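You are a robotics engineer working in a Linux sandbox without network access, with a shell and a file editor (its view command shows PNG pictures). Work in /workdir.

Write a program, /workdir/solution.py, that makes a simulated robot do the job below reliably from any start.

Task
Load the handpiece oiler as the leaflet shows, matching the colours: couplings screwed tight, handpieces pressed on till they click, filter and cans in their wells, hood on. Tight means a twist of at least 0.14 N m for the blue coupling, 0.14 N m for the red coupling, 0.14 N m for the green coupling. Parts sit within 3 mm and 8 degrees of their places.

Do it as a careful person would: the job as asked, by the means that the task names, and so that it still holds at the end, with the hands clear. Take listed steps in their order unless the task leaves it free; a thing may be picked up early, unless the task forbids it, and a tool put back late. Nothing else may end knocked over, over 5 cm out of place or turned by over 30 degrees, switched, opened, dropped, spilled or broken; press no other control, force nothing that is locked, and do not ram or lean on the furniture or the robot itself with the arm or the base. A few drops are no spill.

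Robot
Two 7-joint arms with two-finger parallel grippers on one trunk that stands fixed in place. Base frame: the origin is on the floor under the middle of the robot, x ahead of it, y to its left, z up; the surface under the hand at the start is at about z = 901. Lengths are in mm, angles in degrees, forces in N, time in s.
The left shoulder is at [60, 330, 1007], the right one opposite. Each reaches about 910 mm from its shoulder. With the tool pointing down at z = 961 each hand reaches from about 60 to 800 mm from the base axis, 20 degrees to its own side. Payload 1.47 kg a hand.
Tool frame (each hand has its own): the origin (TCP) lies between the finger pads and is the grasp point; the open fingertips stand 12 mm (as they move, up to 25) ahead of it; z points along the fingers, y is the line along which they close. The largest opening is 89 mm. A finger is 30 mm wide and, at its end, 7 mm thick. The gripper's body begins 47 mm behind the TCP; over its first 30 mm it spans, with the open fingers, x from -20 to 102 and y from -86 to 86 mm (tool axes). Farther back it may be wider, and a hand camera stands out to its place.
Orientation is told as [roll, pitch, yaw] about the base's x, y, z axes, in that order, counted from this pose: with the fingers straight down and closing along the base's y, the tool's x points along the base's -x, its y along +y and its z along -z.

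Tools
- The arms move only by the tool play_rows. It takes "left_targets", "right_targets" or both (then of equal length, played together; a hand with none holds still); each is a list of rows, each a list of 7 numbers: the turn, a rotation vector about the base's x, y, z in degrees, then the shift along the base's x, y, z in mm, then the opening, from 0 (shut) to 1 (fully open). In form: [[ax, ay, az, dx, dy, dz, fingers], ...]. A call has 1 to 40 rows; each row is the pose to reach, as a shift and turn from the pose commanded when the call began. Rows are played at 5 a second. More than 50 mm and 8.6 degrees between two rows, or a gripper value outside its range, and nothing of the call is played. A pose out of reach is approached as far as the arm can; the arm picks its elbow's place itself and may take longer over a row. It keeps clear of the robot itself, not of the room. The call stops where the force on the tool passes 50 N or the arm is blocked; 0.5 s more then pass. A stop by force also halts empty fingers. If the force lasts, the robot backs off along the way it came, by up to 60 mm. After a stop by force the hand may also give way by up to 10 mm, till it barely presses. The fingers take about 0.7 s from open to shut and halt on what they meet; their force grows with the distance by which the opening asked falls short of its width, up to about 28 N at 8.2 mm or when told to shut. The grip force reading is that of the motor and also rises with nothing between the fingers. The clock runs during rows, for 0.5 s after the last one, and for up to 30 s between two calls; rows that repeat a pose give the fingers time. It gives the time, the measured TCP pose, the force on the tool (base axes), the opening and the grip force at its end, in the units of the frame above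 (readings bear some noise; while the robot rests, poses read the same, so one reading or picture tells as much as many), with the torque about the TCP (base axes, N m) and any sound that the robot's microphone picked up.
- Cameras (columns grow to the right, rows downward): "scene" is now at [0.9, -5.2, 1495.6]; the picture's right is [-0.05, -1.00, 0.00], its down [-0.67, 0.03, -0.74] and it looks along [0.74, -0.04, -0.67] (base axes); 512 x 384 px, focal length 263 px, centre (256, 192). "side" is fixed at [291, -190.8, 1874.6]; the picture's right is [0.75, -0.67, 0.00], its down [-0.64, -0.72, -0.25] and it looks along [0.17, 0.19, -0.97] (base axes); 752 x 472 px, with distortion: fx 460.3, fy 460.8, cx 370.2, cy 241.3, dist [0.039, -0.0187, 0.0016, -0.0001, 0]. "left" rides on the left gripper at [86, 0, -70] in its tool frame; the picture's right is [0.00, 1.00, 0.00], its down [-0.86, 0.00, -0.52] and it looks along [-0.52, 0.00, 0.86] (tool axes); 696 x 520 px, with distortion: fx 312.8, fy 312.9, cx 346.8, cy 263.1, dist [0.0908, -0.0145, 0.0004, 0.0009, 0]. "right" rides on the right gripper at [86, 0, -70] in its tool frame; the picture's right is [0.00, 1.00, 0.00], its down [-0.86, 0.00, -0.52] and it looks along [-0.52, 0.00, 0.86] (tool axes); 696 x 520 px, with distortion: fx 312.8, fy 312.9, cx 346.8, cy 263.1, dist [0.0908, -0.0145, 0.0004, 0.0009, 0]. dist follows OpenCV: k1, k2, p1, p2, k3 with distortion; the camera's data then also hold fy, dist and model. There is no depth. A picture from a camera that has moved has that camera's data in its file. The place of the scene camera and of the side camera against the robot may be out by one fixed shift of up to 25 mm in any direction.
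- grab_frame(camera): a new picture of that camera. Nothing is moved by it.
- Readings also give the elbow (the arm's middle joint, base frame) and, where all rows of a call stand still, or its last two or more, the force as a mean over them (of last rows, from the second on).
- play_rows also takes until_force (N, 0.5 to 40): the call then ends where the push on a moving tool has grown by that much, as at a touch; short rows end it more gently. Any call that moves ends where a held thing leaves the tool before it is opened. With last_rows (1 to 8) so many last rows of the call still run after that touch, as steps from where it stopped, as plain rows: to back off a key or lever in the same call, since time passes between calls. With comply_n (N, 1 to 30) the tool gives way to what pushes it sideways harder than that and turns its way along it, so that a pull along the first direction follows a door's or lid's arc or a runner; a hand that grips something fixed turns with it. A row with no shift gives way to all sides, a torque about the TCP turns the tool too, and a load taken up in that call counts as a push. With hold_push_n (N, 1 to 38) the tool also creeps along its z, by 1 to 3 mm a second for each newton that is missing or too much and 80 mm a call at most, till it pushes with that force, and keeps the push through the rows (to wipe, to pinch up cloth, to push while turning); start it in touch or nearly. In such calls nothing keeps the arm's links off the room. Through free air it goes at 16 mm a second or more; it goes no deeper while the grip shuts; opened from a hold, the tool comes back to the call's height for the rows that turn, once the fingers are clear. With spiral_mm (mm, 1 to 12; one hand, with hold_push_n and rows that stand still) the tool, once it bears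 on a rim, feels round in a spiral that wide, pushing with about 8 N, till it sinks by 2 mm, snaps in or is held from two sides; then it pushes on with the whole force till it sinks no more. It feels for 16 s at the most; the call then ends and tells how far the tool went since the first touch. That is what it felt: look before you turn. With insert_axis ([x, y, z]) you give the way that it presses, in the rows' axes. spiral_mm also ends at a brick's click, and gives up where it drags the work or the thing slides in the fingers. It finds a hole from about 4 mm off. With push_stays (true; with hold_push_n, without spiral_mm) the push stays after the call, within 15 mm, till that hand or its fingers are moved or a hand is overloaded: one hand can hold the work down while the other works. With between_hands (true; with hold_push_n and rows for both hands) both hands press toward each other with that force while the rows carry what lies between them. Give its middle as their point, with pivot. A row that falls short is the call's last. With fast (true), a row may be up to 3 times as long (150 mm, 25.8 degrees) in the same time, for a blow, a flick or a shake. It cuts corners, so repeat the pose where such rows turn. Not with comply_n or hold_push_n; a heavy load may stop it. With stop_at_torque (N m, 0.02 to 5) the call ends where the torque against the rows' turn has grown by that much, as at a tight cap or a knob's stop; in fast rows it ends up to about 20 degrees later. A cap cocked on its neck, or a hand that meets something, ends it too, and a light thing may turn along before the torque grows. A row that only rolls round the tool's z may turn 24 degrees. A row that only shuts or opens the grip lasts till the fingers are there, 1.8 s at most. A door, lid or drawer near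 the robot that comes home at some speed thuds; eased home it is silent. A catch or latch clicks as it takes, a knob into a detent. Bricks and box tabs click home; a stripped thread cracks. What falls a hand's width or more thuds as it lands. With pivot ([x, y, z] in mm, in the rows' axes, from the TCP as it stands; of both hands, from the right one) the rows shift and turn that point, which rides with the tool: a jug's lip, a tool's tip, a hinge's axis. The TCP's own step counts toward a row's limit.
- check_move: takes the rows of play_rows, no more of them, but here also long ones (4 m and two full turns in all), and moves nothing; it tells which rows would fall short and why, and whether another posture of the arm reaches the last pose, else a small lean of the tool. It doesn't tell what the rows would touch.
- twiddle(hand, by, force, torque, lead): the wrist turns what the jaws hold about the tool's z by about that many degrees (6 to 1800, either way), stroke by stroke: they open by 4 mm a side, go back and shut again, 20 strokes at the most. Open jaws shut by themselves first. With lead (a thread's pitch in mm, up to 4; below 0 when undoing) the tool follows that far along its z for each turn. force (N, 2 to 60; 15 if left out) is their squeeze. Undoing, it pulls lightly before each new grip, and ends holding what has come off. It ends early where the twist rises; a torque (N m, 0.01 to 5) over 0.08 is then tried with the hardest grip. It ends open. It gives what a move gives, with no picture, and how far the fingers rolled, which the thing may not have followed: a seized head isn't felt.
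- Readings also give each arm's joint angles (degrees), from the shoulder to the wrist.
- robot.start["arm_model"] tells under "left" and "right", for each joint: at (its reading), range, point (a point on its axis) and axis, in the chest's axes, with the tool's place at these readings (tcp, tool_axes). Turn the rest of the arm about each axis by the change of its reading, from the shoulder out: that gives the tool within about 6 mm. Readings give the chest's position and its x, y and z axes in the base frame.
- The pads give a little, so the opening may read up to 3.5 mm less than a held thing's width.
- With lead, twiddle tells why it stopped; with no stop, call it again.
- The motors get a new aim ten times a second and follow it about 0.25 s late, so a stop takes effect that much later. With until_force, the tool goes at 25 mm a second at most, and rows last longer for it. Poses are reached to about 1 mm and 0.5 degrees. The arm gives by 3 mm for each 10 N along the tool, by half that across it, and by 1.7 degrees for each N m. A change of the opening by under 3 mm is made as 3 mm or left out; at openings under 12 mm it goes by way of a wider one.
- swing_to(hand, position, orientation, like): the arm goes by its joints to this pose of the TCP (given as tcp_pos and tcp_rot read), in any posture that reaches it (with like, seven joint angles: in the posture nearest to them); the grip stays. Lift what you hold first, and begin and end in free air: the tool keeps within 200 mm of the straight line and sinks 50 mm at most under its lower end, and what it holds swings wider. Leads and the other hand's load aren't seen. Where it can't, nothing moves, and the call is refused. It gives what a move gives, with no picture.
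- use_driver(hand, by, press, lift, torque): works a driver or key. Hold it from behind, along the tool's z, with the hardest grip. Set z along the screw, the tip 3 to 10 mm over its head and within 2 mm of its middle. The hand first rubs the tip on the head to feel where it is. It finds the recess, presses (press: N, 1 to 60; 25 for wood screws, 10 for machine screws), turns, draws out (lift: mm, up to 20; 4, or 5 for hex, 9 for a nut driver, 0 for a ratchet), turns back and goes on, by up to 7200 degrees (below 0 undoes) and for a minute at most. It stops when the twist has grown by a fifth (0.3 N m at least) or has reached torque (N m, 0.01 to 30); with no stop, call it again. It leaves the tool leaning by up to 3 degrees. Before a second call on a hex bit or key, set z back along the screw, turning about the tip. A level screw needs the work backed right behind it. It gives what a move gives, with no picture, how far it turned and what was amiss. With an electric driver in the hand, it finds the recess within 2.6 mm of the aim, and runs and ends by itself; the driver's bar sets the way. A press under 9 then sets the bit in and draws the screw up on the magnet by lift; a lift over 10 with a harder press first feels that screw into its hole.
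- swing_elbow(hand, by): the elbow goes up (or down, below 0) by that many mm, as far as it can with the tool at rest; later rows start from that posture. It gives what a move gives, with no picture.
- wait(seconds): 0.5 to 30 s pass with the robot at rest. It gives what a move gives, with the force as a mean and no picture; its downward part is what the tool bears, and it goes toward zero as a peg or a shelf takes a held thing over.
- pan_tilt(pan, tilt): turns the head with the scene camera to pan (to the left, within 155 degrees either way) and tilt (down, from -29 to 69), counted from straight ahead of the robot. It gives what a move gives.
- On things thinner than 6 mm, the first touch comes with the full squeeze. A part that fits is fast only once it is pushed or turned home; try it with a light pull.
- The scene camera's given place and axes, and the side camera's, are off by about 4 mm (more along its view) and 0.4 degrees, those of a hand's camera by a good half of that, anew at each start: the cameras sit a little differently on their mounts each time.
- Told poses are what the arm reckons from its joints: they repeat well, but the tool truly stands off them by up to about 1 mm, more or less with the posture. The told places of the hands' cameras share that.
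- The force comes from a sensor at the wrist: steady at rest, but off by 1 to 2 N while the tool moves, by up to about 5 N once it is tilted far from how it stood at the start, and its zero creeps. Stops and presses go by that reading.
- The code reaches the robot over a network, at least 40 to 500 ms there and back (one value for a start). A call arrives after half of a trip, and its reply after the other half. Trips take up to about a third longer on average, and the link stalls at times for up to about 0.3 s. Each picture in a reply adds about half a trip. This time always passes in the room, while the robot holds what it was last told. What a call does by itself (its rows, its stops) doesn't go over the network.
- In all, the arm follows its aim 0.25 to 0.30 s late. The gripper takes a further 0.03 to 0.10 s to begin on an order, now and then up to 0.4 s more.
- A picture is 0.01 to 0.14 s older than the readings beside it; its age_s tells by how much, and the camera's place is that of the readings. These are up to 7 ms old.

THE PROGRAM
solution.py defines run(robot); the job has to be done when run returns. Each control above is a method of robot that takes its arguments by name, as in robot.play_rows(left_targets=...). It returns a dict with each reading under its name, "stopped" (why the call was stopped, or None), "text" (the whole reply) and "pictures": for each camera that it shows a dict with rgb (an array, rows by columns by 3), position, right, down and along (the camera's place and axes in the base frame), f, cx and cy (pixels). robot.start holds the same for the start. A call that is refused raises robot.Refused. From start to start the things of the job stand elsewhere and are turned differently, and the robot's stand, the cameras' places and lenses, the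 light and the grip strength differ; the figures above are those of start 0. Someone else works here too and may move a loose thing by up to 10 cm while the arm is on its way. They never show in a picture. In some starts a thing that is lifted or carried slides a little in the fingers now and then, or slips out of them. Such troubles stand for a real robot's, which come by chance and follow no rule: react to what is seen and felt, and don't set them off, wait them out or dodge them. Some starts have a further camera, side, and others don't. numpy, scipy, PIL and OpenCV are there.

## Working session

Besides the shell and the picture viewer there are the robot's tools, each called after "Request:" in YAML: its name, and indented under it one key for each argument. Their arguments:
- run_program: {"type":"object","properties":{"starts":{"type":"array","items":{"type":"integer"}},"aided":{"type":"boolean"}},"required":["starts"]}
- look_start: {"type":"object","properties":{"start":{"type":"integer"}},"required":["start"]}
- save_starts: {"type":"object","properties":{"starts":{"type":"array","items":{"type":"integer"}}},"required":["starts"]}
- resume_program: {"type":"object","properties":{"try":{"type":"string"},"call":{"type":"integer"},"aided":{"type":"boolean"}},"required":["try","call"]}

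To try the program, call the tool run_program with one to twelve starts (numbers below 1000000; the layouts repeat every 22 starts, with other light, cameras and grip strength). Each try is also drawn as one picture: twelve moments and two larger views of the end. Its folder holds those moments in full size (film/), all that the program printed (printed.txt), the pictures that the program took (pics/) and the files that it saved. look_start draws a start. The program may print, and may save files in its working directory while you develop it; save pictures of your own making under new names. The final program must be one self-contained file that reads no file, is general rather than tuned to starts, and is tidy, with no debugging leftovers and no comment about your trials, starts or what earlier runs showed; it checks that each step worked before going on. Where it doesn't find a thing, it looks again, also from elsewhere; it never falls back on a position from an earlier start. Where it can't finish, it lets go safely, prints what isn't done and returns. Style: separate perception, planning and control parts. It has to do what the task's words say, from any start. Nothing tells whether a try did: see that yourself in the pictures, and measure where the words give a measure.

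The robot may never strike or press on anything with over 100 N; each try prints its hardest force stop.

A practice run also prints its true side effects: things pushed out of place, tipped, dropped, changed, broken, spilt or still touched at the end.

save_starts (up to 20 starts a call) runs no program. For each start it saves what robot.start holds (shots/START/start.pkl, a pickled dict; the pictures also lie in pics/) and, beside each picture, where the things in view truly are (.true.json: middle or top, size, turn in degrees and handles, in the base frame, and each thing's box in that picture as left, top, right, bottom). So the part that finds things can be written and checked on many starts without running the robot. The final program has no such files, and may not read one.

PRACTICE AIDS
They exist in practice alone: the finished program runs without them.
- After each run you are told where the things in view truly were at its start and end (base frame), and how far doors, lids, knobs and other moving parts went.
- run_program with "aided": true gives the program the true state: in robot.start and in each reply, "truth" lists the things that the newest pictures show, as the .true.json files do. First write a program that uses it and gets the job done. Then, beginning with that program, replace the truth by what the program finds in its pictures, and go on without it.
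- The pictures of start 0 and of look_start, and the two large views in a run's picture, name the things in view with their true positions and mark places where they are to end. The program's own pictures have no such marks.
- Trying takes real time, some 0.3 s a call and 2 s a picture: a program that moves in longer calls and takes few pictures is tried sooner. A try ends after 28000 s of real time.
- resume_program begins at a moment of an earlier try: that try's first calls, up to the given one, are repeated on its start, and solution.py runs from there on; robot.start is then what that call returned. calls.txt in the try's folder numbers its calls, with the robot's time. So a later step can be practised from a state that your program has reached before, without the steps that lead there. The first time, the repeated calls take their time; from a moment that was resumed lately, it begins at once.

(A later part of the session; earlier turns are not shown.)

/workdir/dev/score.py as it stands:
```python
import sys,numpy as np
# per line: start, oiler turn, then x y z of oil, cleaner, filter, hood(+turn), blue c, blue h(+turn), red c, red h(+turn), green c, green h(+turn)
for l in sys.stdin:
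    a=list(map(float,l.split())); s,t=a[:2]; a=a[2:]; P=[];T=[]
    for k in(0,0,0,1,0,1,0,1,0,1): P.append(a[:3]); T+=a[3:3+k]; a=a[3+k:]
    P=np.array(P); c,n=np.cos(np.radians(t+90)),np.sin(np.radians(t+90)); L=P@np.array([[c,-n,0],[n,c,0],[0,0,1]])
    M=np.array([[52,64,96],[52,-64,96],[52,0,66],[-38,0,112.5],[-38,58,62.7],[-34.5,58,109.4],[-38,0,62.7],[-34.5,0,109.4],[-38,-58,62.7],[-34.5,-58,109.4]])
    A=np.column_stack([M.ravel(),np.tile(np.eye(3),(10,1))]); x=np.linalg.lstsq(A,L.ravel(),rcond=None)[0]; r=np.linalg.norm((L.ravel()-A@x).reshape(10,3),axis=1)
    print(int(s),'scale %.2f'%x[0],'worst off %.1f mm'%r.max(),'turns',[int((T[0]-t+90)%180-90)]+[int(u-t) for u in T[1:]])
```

View /workdir/runs/025_start411/film.png

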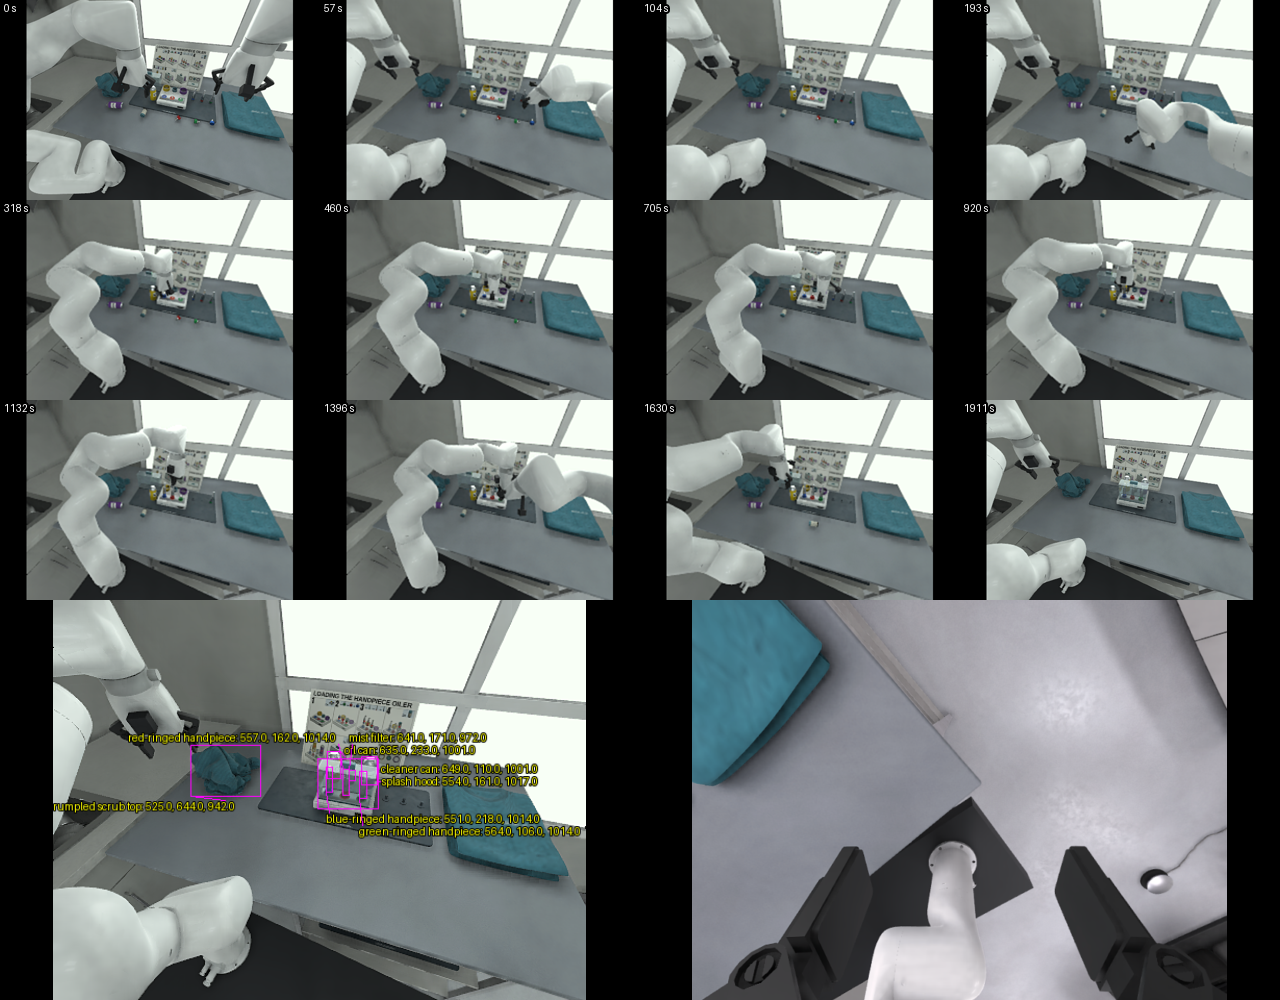

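Request:
run_program:
  starts: [412,413,414,415,416,417,418,419,420,421]

```text
start 412: the program ran to its end; ended at 1691 s after 865 calls; force stops 0; side effects: none; picture: runs/026_start412/film.png
truly, at the start (base frame, mm): oil can middle [532.0, 160.0, 975.0], turned -162.0 degrees; cleaner can middle [357.0, 225.0, 930.0], turned 91.0 degrees; mist filter middle [481.0, -101.0, 944.0], turned -109.0 degrees; splash hood middle [670.0, 227.0, 992.0], turned -87.0 degrees; blue coupling middle [585.0, -232.0, 928.0], turned 162.0 degrees; blue-ringed handpiece middle [642.0, -135.0, 968.0], turned -112.0 degrees; red coupling middle [504.0, -166.0, 928.0], turned -49.0 degrees; red-ringed handpiece middle [645.0, -196.0, 968.0], turned -87.0 degrees; green coupling middle [467.0, -281.0, 921.0], turned 130.0 degrees; green-ringed handpiece middle [648.0, -257.0, 968.0], turned -62.0 degrees; handpiece oiler middle [598.0, 10.0, 947.0], turned -87.0 degrees; handpiece board middle [592.0, 10.0, 921.0], turned -87.0 degrees
truly, at the end (base frame, mm): oil can middle [648.0, 78.0, 1014.0], turned 170.0 degrees; cleaner can middle [655.0, -54.0, 1014.0], turned 160.0 degrees; mist filter middle [652.0, 13.0, 983.0], turned -121.0 degrees; splash hood middle [558.0, 8.0, 1031.0], turned -87.0 degrees; blue coupling middle [555.0, 67.0, 980.0], turned 69.0 degrees; blue-ringed handpiece middle [559.0, 67.0, 1028.0], turned -88.0 degrees; red coupling middle [559.0, 7.0, 980.0], turned 161.0 degrees; red-ringed handpiece middle [562.0, 8.0, 1028.0], turned -88.0 degrees; green coupling middle [562.0, -52.0, 980.0], turned 144.0 degrees; green-ringed handpiece middle [565.0, -52.0, 1028.0], turned -87.0 degrees; rumpled scrub top middle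 [559.0, 490.0, 951.0], its own corners (two of the hem, then the upper outer ends) [[572.0, 397.0, 911.0], [539.0, 500.0, 909.0], [692.0, 417.0, 919.0], [503.0, 418.0, 908.0]], the middle of its top edge [585.0, 602.0, 912.0], 12% lying open; folded scrub top middle [644.0, -468.0, 936.0]; folded scrub top middle [638.0, -463.0, 917.0]
Trouble: the fingers shut to 0 mm, not to the 27 mm of the blue coupling.
The oiler is loaded.

start 413: the program ran to its end; ended at 1633 s after 816 calls; force stops 0; side effects: none; picture: runs/026_start413/film.png
truly, at the start (base frame, mm): oil can middle [594.0, 162.0, 966.0], turned -93.0 degrees; cleaner can middle [444.0, 132.0, 959.0], turned 169.0 degrees; mist filter middle [469.0, 5.0, 936.0], turned -2.0 degrees; splash hood middle [693.0, 212.0, 983.0], turned -93.0 degrees; blue coupling middle [532.0, -263.0, 921.0], turned 169.0 degrees; blue-ringed handpiece middle [626.0, -138.0, 960.0], turned -118.0 degrees; red coupling middle [472.0, -69.0, 921.0], turned -168.0 degrees; red-ringed handpiece middle [623.0, -198.0, 960.0], turned -93.0 degrees; green coupling middle [420.0, -221.0, 914.0], turned 179.0 degrees; green-ringed handpiece middle [619.0, -258.0, 960.0], turned -68.0 degrees; handpiece oiler middle [599.0, 8.0, 939.0], turned -93.0 degrees; handpiece board middle [593.0, 8.0, 914.0], turned -93.0 degrees
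truly, at the end (base frame, mm): oil can middle [654.0, 68.0, 1004.0], turned -111.0 degrees; cleaner can middle [647.0, -59.0, 1004.0], turned 150.0 degrees; mist filter middle [650.0, 5.0, 974.0], turned 10.0 degrees; splash hood middle [561.0, 10.0, 1021.0], turned -93.0 degrees; blue coupling middle [564.0, 68.0, 971.0], turned -114.0 degrees; blue-ringed handpiece middle [567.0, 67.0, 1018.0], turned -93.0 degrees; red coupling middle [561.0, 10.0, 971.0], turned -126.0 degrees; red-ringed handpiece middle [564.0, 9.0, 1017.0], turned -95.0 degrees; green coupling middle [557.0, -48.0, 971.0], turned -101.0 degrees; green-ringed handpiece middle [561.0, -48.0, 1017.0], turned -92.0 degrees; folded scrub top middle [592.0, -472.0, 929.0]; rumpled scrub top middle [613.0, 490.0, 944.0], its own corners (two of the hem, then the upper outer ends) [[616.0, 395.0, 904.0], [595.0, 501.0, 902.0], [737.0, 402.0, 912.0], [550.0, 424.0, 902.0]], the middle of its top edge [652.0, 598.0, 905.0], 12% lying open; folded scrub top middle [586.0, -466.0, 910.0]
The oiler is loaded.

start 414: the program ran to its end; ended at 1818 s after 974 calls; force stops 0; side effects: none; picture: runs/026_start414/film.png
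truly, at the start (base frame, mm): oil can middle [614.0, 135.0, 972.0], turned -1.0 degrees; cleaner can middle [481.0, 270.0, 964.0], turned 112.0 degrees; mist filter middle [526.0, 141.0, 934.0], turned -147.0 degrees; splash hood middle [776.0, 172.0, 988.0], turned -103.0 degrees; blue coupling middle [436.0, -249.0, 919.0], turned -96.0 degrees; blue-ringed handpiece middle [652.0, -171.0, 965.0], turned -128.0 degrees; red coupling middle [552.0, 72.0, 926.0], turned -5.0 degrees; red-ringed handpiece middle [639.0, -232.0, 965.0], turned -103.0 degrees; green coupling middle [568.0, -268.0, 926.0], turned 12.0 degrees; green-ringed handpiece middle [625.0, -292.0, 965.0], turned -78.0 degrees; handpiece oiler middle [649.0, -20.0, 945.0], turned -103.0 degrees; handpiece board middle [643.0, -18.0, 920.0], turned -103.0 degrees
truly, at the end (base frame, mm): oil can middle [714.0, 32.0, 1010.0], turned -15.0 degrees; cleaner can middle [686.0, -94.0, 1010.0], turned -156.0 degrees; mist filter middle [699.0, -32.0, 980.0], turned -113.0 degrees; splash hood middle [612.0, -11.0, 1026.0], turned -103.0 degrees; blue coupling middle [624.0, 46.0, 976.0], turned -100.0 degrees; blue-ringed handpiece middle [628.0, 45.0, 1023.0], turned -103.0 degrees; red coupling middle [612.0, -11.0, 976.0], turned -53.0 degrees; red-ringed handpiece middle [615.0, -12.0, 1023.0], turned -102.0 degrees; green coupling middle [599.0, -68.0, 976.0], turned -117.0 degrees; green-ringed handpiece middle [602.0, -69.0, 1023.0], turned -101.0 degrees; folded scrub top middle [565.0, -492.0, 934.0]; folded scrub top middle [560.0, -486.0, 915.0]
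Trouble: the red coupling slipped out of the fingers.
Trouble: the oil can isn't where it was.
Trouble: the cleaner can slipped out of the fingers.
The oiler is loaded.

start 415: the program ran to its end; ended at 1836 s after 866 calls; force stops 0; side effects: none; picture: runs/026_start415/film.png
truly, at the start (base frame, mm): oil can middle [613.0, 36.0, 972.0], turned -158.0 degrees; cleaner can middle [481.0, -88.0, 964.0], turned -50.0 degrees; mist filter middle [465.0, -184.0, 935.0], turned 64.0 degrees; splash hood middle [750.0, 1.0, 988.0], turned -100.0 degrees; blue coupling middle [450.0, -259.0, 920.0], turned -95.0 degrees; blue-ringed handpiece middle [642.0, -332.0, 966.0], turned -125.0 degrees; red coupling middle [676.0, -485.0, 928.0], turned -103.0 degrees; red-ringed handpiece middle [631.0, -390.0, 966.0], turned -100.0 degrees; green coupling middle [564.0, -416.0, 928.0], turned 37.0 degrees; green-ringed handpiece middle [620.0, -448.0, 966.0], turned -75.0 degrees; handpiece oiler middle [632.0, -187.0, 946.0], turned -100.0 degrees; handpiece board middle [626.0, -186.0, 922.0], turned -100.0 degrees
truly, at the end (base frame, mm): oil can middle [693.0, -133.0, 1009.0], turned -168.0 degrees; cleaner can middle [671.0, -257.0, 1009.0], turned -75.0 degrees; mist filter middle [681.0, -196.0, 980.0], turned 39.0 degrees; splash hood middle [596.0, -180.0, 1025.0], turned -100.0 degrees; blue coupling middle [605.0, -124.0, 977.0], turned 170.0 degrees; blue-ringed handpiece middle [609.0, -125.0, 1022.0], turned -99.0 degrees; red coupling middle [595.0, -180.0, 977.0], turned 122.0 degrees; red-ringed handpiece middle [599.0, -180.0, 1022.0], turned -100.0 degrees; green coupling middle [585.0, -236.0, 977.0], turned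 164.0 degrees; green-ringed handpiece middle [588.0, -236.0, 1022.0], turned -96.0 degrees; folded scrub top middle [566.0, -662.0, 936.0]; folded scrub top middle [561.0, -656.0, 917.0]
Trouble: the red coupling isn't where it was.
The oiler is loaded.

start 416: the program ran to its end; ended at 1678 s after 876 calls; force stops 0; side effects: none; picture: runs/026_start416/film.png
truly, at the start (base frame, mm): oil can middle [557.0, 236.0, 965.0], turned 140.0 degrees; cleaner can middle [481.0, 287.0, 965.0], turned 76.0 degrees; mist filter middle [436.0, 123.0, 912.0], turned 96.0 degrees; splash hood middle [682.0, 275.0, 982.0], turned -85.0 degrees; blue coupling middle [551.0, -204.0, 918.0], turned -34.0 degrees; blue-ringed handpiece middle [665.0, -81.0, 958.0], turned -110.0 degrees; red coupling middle [477.0, -142.0, 910.0], turned 7.0 degrees; red-ringed handpiece middle [670.0, -141.0, 958.0], turned -85.0 degrees; green coupling middle [608.0, -241.0, 918.0], turned -116.0 degrees; green-ringed handpiece middle [675.0, -201.0, 958.0], turned -60.0 degrees; handpiece oiler middle [617.0, 60.0, 937.0], turned -85.0 degrees; handpiece board middle [611.0, 59.0, 910.0], turned -85.0 degrees
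truly, at the end (base frame, mm): oil can middle [666.0, 130.0, 1005.0], turned 100.0 degrees; cleaner can middle [677.0, -4.0, 1005.0], turned 51.0 degrees; mist filter middle [673.0, 63.0, 974.0], turned -4.0 degrees; splash hood middle [577.0, 56.0, 1022.0], turned -85.0 degrees; blue coupling middle [572.0, 117.0, 970.0], turned -41.0 degrees; blue-ringed handpiece middle [576.0, 117.0, 1019.0], turned -87.0 degrees; red coupling middle [577.0, 56.0, 970.0], turned -40.0 degrees; red-ringed handpiece middle [581.0, 56.0, 1019.0], turned -85.0 degrees; green coupling middle [582.0, -5.0, 970.0], turned 6.0 degrees; green-ringed handpiece middle [586.0, -4.0, 1019.0], turned -85.0 degrees; rumpled scrub top middle [563.0, 538.0, 940.0], its own corners (two of the hem, then the upper outer ends) [[579.0, 446.0, 900.0], [544.0, 547.0, 898.0], [699.0, 469.0, 908.0], [510.0, 465.0, 898.0]], the middle of its top edge [586.0, 651.0, 901.0], 12% lying open
Trouble: the fingers shut to 0 mm, not to the 27 mm of the blue coupling.
The oiler is loaded.

start 417: the program ran to its end; ended at 1759 s after 803 calls; force stops 0; side effects: none; picture: runs/026_start417/film.png
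truly, at the start (base frame, mm): oil can middle [603.0, 228.0, 958.0], turned -26.0 degrees; cleaner can middle [543.0, 341.0, 958.0], turned 172.0 degrees; mist filter middle [439.0, 163.0, 907.0], turned -86.0 degrees; splash hood middle [699.0, 284.0, 974.0], turned -83.0 degrees; blue coupling middle [485.0, -56.0, 905.0], turned 152.0 degrees; blue-ringed handpiece middle [694.0, -76.0, 952.0], turned -108.0 degrees; red coupling middle [568.0, -204.0, 913.0], turned 49.0 degrees; red-ringed handpiece middle [702.0, -137.0, 952.0], turned -83.0 degrees; green coupling middle [443.0, 56.0, 905.0], turned -99.0 degrees; green-ringed handpiece middle [709.0, -197.0, 952.0], turned -58.0 degrees; handpiece oiler middle [642.0, 64.0, 931.0], turned -83.0 degrees; handpiece board middle [636.0, 63.0, 906.0], turned -83.0 degrees; folded scrub top middle [719.0, -410.0, 921.0]; folded scrub top middle [712.0, -405.0, 902.0]
truly, at the end (base frame, mm): oil can middle [686.0, 133.0, 996.0], turned -34.0 degrees; cleaner can middle [700.0, 6.0, 996.0], turned 148.0 degrees; mist filter middle [693.0, 70.0, 966.0], turned 96.0 degrees; splash hood middle [603.0, 60.0, 1012.0], turned -83.0 degrees; blue coupling middle [597.0, 117.0, 963.0], turned -58.0 degrees; blue-ringed handpiece middle [600.0, 117.0, 1009.0], turned -82.0 degrees; red coupling middle [604.0, 59.0, 963.0], turned -70.0 degrees; red-ringed handpiece middle [607.0, 60.0, 1009.0], turned -82.0 degrees; green coupling middle [611.0, 2.0, 963.0], turned -29.0 degrees; green-ringed handpiece middle [614.0, 2.0, 1009.0], turned -83.0 degrees; rumpled scrub top middle [571.0, 541.0, 936.0], its own corners (two of the hem, then the upper outer ends) [[591.0, 449.0, 896.0], [551.0, 549.0, 894.0], [709.0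, 476.0, 904.0], [520.0, 465.0, 894.0]], the middle of its top edge [590.0, 654.0, 897.0], 12% lying open
Trouble: the mist filter isn't where it was.
The oiler is loaded.

start 418: the program ran to its end; ended at 1671 s after 839 calls; force stops 0; side effects: none; picture: runs/026_start418/film.png
truly, at the start (base frame, mm): oil can middle [602.0, 87.0, 963.0], turned -95.0 degrees; cleaner can middle [447.0, 62.0, 955.0], turned 175.0 degrees; mist filter middle [515.0, 195.0, 935.0], turned -177.0 degrees; splash hood middle [700.0, 134.0, 978.0], turned -95.0 degrees; blue coupling middle [438.0, -26.0, 913.0], turned -79.0 degrees; blue-ringed handpiece middle [626.0, -210.0, 958.0], turned -120.0 degrees; red coupling middle [438.0, -249.0, 918.0], turned 139.0 degrees; red-ringed handpiece middle [622.0, -269.0, 958.0], turned -95.0 degrees; green coupling middle [456.0, -328.0, 921.0], turned 170.0 degrees; green-ringed handpiece middle [617.0, -329.0, 958.0], turned -70.0 degrees; handpiece oiler middle [603.0, -65.0, 938.0], turned -95.0 degrees; handpiece board middle [598.0, -65.0, 916.0], turned -95.0 degrees
truly, at the end (base frame, mm): oil can middle [656.0, -10.0, 998.0], turned -114.0 degrees; cleaner can middle [647.0, -128.0, 998.0], turned -10.0 degrees; mist filter middle [651.0, -70.0, 971.0], turned -121.0 degrees; splash hood middle [568.0, -63.0, 1014.0], turned -95.0 degrees; blue coupling middle [572.0, -9.0, 967.0], turned 3.0 degrees; blue-ringed handpiece middle [575.0, -9.0, 1011.0], turned -94.0 degrees; red coupling middle [568.0, -63.0, 967.0], turned -49.0 degrees; red-ringed handpiece middle [571.0, -63.0, 1011.0], turned -93.0 degrees; green coupling middle [564.0, -117.0, 967.0], turned -32.0 degrees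; green-ringed handpiece middle [567.0, -117.0, 1011.0], turned -96.0 degrees; folded scrub top middle [586.0, -545.0, 930.0]; folded scrub top middle [580.0, -539.0, 911.0]; rumpled scrub top middle [628.0, 416.0, 945.0], its own corners (two of the hem, then the upper outer ends) [[629.0, 322.0, 905.0], [610.0, 428.0, 903.0], [750.0, 325.0, 913.0], [563.0, 352.0, 902.0]], the middle of its top edge [669.0, 523.0, 906.0], 12% lying open
Trouble: the splash hood slipped out of the fingers.
The oiler is loaded.

start 419: the program ran to its end; ended at 2076 s after 927 calls; force stops 0; side effects: none; picture: runs/026_start419/film.png
truly, at the start (base frame, mm): oil can middle [519.0, 198.0, 956.0], turned -118.0 degrees; cleaner can middle [471.0, -38.0, 956.0], turned 134.0 degrees; mist filter middle [431.0, 96.0, 921.0], turned 134.0 degrees; splash hood middle [673.0, 196.0, 972.0], turned -88.0 degrees; blue coupling middle [402.0, -287.0, 907.0], turned -113.0 degrees; blue-ringed handpiece middle [640.0, -165.0, 951.0], turned -113.0 degrees; red coupling middle [728.0, -275.0, 914.0], turned 77.0 degrees; red-ringed handpiece middle [643.0, -226.0, 951.0], turned -88.0 degrees; green coupling middle [495.0, -173.0, 914.0], turned 43.0 degrees; green-ringed handpiece middle [645.0, -287.0, 951.0], turned -63.0 degrees; handpiece oiler middle [597.0, -20.0, 931.0], turned -88.0 degrees; handpiece board middle [591.0, -21.0, 908.0], turned -88.0 degrees
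truly, at the end (base frame, mm): oil can middle [643.0, 41.0, 992.0], turned -130.0 degrees; cleaner can middle [648.0, -79.0, 992.0], turned 129.0 degrees; mist filter middle [645.0, -19.0, 964.0], turned 175.0 degrees; splash hood middle [561.0, -22.0, 1008.0], turned -87.0 degrees; blue coupling middle [559.0, 32.0, 961.0], turned 160.0 degrees; blue-ringed handpiece middle [562.0, 32.0, 1005.0], turned -91.0 degrees; red coupling middle [561.0, -22.0, 961.0], turned -64.0 degrees; red-ringed handpiece middle [564.0, -22.0, 1005.0], turned -90.0 degrees; green coupling middle [563.0, -76.0, 961.0], turned -86.0 degrees; green-ringed handpiece middle [567.0, -76.0, 1005.0], turned -88.0 degrees; rumpled scrub top middle [562.0, 460.0, 938.0], its own corners (two of the hem, then the upper outer ends) [[575.0, 367.0, 898.0], [543.0, 470.0, 896.0], [695.0, 386.0, 906.0], [506.0, 389.0, 895.0]], the middle of its top edge [590.0, 572.0, 899.0], 12% lying open; folded scrub top middle [638.0, -499.0, 923.0]; folded scrub top middle [632.0, -493.0, 904.0]
Trouble: the green handpiece slipped out of the fingers.
Trouble: the mist filter isn't where it was.
The oiler is loaded.

start 420: the program ran to its end; ended at 1708 s after 920 calls; force stops 0; side effects: none; picture: runs/026_start420/film.png
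truly, at the start (base frame, mm): oil can middle [589.0, 228.0, 956.0], turned -87.0 degrees; cleaner can middle [605.0, 310.0, 956.0], turned 166.0 degrees; mist filter middle [749.0, 343.0, 919.0], turned 116.0 degrees; splash hood middle [678.0, 289.0, 971.0], turned -87.0 degrees; blue coupling middle [494.0, 44.0, 912.0], turned 73.0 degrees; blue-ringed handpiece middle [652.0, -75.0, 950.0], turned -112.0 degrees; red coupling middle [717.0, -211.0, 912.0], turned 50.0 degrees; red-ringed handpiece middle [656.0, -137.0, 950.0], turned -87.0 degrees; green coupling middle [765.0, -188.0, 904.0], turned -73.0 degrees; green-ringed handpiece middle [659.0, -199.0, 950.0], turned -62.0 degrees; rumpled scrub top middle [571.0, 551.0, 935.0], its own corners (two of the hem, then the upper outer ends) [[584.0, 457.0, 895.0], [551.0, 560.0, 893.0], [704.0, 478.0, 904.0], [515.0, 479.0, 893.0]], the middle of its top edge [597.0, 663.0, 896.0], 12% lying open; handpiece oiler middle [610.0, 70.0, 929.0], turned -87.0 degrees
truly, at the end (base frame, mm): oil can middle [657.0, 135.0, 992.0], turned -83.0 degrees; cleaner can middle [663.0, 11.0, 992.0], turned 159.0 degrees; mist filter middle [660.0, 73.0, 963.0], turned 89.0 degrees; splash hood middle [573.0, 69.0, 1008.0], turned -87.0 degrees; blue coupling middle [570.0, 124.0, 960.0], turned -88.0 degrees; blue-ringed handpiece middle [573.0, 124.0, 1005.0], turned -85.0 degrees; red coupling middle [573.0, 68.0, 960.0], turned -155.0 degrees; red-ringed handpiece middle [576.0, 68.0, 1005.0], turned -88.0 degrees; green coupling middle [576.0, 12.0, 960.0], turned 137.0 degrees; green-ringed handpiece middle [580.0, 12.0, 1005.0], turned -86.0 degrees; rumpled scrub top middle [571.0, 551.0, 935.0], its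 own corners (two of the hem, then the upper outer ends) [[584.0, 457.0, 895.0], [551.0, 560.0, 893.0], [704.0, 478.0, 904.0], [515.0, 479.0, 893.0]], the middle of its top edge [597.0, 663.0, 896.0], 12% lying open
Trouble: the green coupling isn't where it was.
The oiler is loaded.

start 421: the program ran to its end; ended at 2014 s after 993 calls; force stops 0; side effects: none; picture: runs/026_start421/film.png
truly, at the start (base frame, mm): oil can middle [579.0, 231.0, 977.0], turned -13.0 degrees; cleaner can middle [627.0, 415.0, 934.0], turned 4.0 degrees; mist filter middle [428.0, 308.0, 937.0], turned -5.0 degrees; splash hood middle [669.0, 249.0, 995.0], turned -89.0 degrees; blue coupling middle [748.0, -231.0, 921.0], turned 37.0 degrees; blue-ringed handpiece middle [628.0, -112.0, 971.0], turned -114.0 degrees; red coupling middle [420.0, 76.0, 921.0], turned -123.0 degrees; red-ringed handpiece middle [630.0, -174.0, 971.0], turned -89.0 degrees; green coupling middle [431.0, -39.0, 921.0], turned 78.0 degrees; green-ringed handpiece middle [630.0, -235.0, 971.0], turned -64.0 degrees; handpiece oiler middle [591.0, 34.0, 948.0], turned -89.0 degrees; handpiece board middle [585.0, 34.0, 922.0], turned -89.0 degrees
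truly, at the end (base frame, mm): oil can middle [645.0, 103.0, 1018.0], turned -58.0 degrees; cleaner can middle [647.0, -33.0, 1018.0], turned 9.0 degrees; mist filter middle [646.0, 35.0, 986.0], turned -34.0 degrees; splash hood middle [550.0, 34.0, 1036.0], turned -89.0 degrees; blue coupling middle [549.0, 95.0, 982.0], turned -85.0 degrees; blue-ringed handpiece middle [553.0, 95.0, 1032.0], turned -92.0 degrees; red coupling middle [550.0, 34.0, 982.0], turned 86.0 degrees; red-ringed handpiece middle [553.0, 33.0, 1032.0], turned -91.0 degrees; green coupling middle [551.0, -28.0, 982.0], turned 85.0 degrees; green-ringed handpiece middle [554.0, -28.0, 1032.0], turned -91.0 degrees; rumpled scrub top middle [571.0, 518.0, 949.0], its own corners (two of the hem, then the upper outer ends) [[585.0, 418.0, 911.0], [550.0, 529.0, 909.0], [703.0, 444.0, 921.0], [511.0, 446.0, 908.0]], the middle of its top edge [601.0, 629.0, 912.0], 12% lying open; folded scrub top middle [619.0, -445.0, 936.0]; folded scrub top middle [612.0, -440.0, 917.0]
Trouble: the green handpiece doesn't go into its place.
Trouble: the green handpiece can't be made out between the fingers.
The oiler is loaded.
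```

```bash
cd /workdir; cmp solution.py tmp/final_025.py && echo same; python3 dev/score.py <<'E'
412 -87 648 78 1014 655 -54 1014 652 13 983 558 8 1031 -87 555 67 980 559 67 1028 -88 559 7 980 562 8 1028 -88 562 -52 980 565 -52 1028 -87
413 -93 654 68 1004 647 -59 1004 650 5 974 561 10 1021 -93 564 68 971 567 67 1018 -93 561 10 971 564 9 1017 -95 557 -48 971 561 -48 1017 -92
414 -103 714 32 1010 686 -94 1010 699 -32 980 612 -11 1026 -103 624 46 976 628 45 1023 -103 612 -11 976 615 -12 1023 -102 599 -68 976 602 -69 1023 -101
415 -100 693 -133 1009 671 -257 1009 681 -196 980 596 -180 1025 -100 605 -124 977 609 -125 1022 -99 595 -180 977 599 -180 1022 -100 585 -236 977 588 -236 1022 -96
416 -85 666 130 1005 677 -4 1005 673 63 974 577 56 1022 -85 572 117 970 576 117 1019 -87 577 56 970 581 56 1019 -85 582 -5 970 586 -4 1019 -85
417 -83 686 133 996 700 6 996 693 70 966 603 60 1012 -83 597 117 963 600 117 1009 -82 604 59 963 607 60 1009 -82 611 2 963 614 2 1009 -83
418 -95 656 -10 998 647 -128 998 651 -70 971 568 -63 1014 -95 572 -9 967 575 -9 1011 -94 568 -63 967 571 -63 1011 -93 564 -117 967 567 -117 1011 -96
419 -88 643 41 992 648 -79 992 645 -19 964 561 -22 1008 -87 559 32 961 562 32 1005 -91 561 -22 961 564 -22 1005 -90 563 -76 961 567 -76 1005 -88
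420 -87 657 135 992 663 11 992 660 73 963 573 69 1008 -87 570 124 960 573 124 1005 -85 573 68 960 576 68 1005 -88 576 12 960 580 12 1005 -86
421 -89 645 103 1018 647 -33 1018 646 35 986 550 34 1036 -89 549 95 982 553 95 1032 -92 550 34 982 553 33 1032 -91 551 -28 982 554 -28 1032 -91
E
cat runs/02[56]_*/printed.txt | sed -E 's/(blue|red|green) (coupling|handpiece)|oil can|cleaner can|mist filter|splash hood/PART/' | sort | uniq -c; grep -l slipped runs/02[56]_*/printed.txt | wc -l
```

```text
same
412 scale 1.03 worst off 0.9 mm turns [0, -1, -1, 0]
413 scale 1.00 worst off 0.8 mm turns [0, 0, -2, 1]
414 scale 1.01 worst off 1.1 mm turns [0, 0, 1, 2]
415 scale 0.98 worst off 1.1 mm turns [0, 1, 0, 4]
416 scale 1.05 worst off 1.7 mm turns [0, -2, 0, 0]
417 scale 1.00 worst off 1.1 mm turns [0, 1, 1, 0]
418 scale 0.93 worst off 1.6 mm turns [0, 1, 2, -1]
419 scale 0.94 worst off 0.8 mm turns [1, -3, -2, 0]
420 scale 0.97 worst off 0.8 mm turns [0, 2, -1, 1]
421 scale 1.07 worst off 0.9 mm turns [0, -3, -2, -2]
     22 The oiler is loaded.
      1 Trouble: the PART can't be made out between the fingers.
      1 Trouble: the PART doesn't come free.
      2 Trouble: the PART doesn't go into its place.
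      9 Trouble: the PART isn't where it was.
     13 Trouble: the PART slipped out of the fingers.
      2 Trouble: the fingers shut to 0 mm, not to the 27 mm of the PART.
      1 Trouble: the left arm fell short of its goal (None).
8
```

View /workdir/runs/026_start421/film.png

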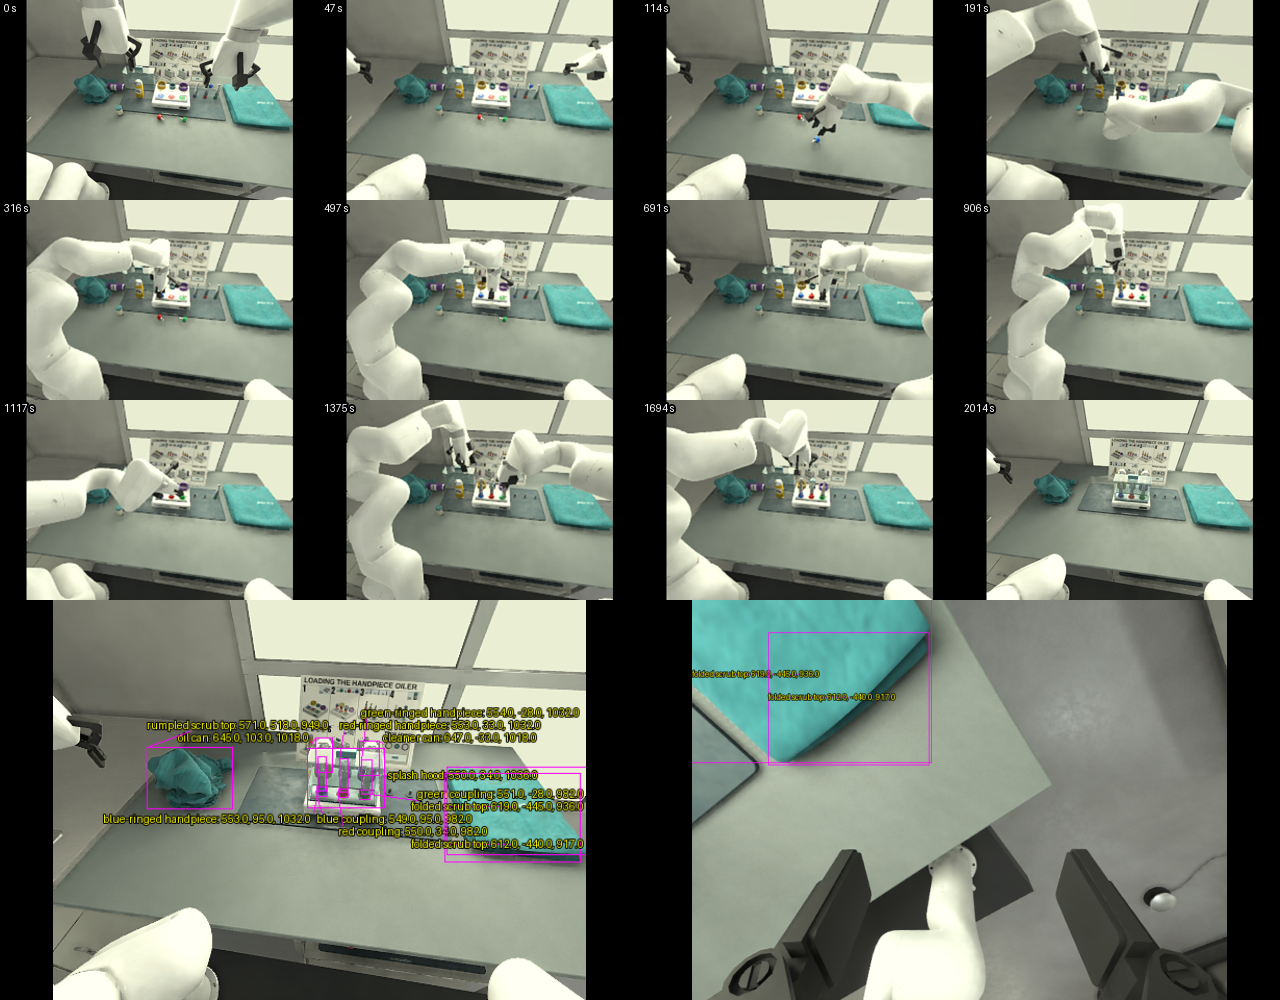

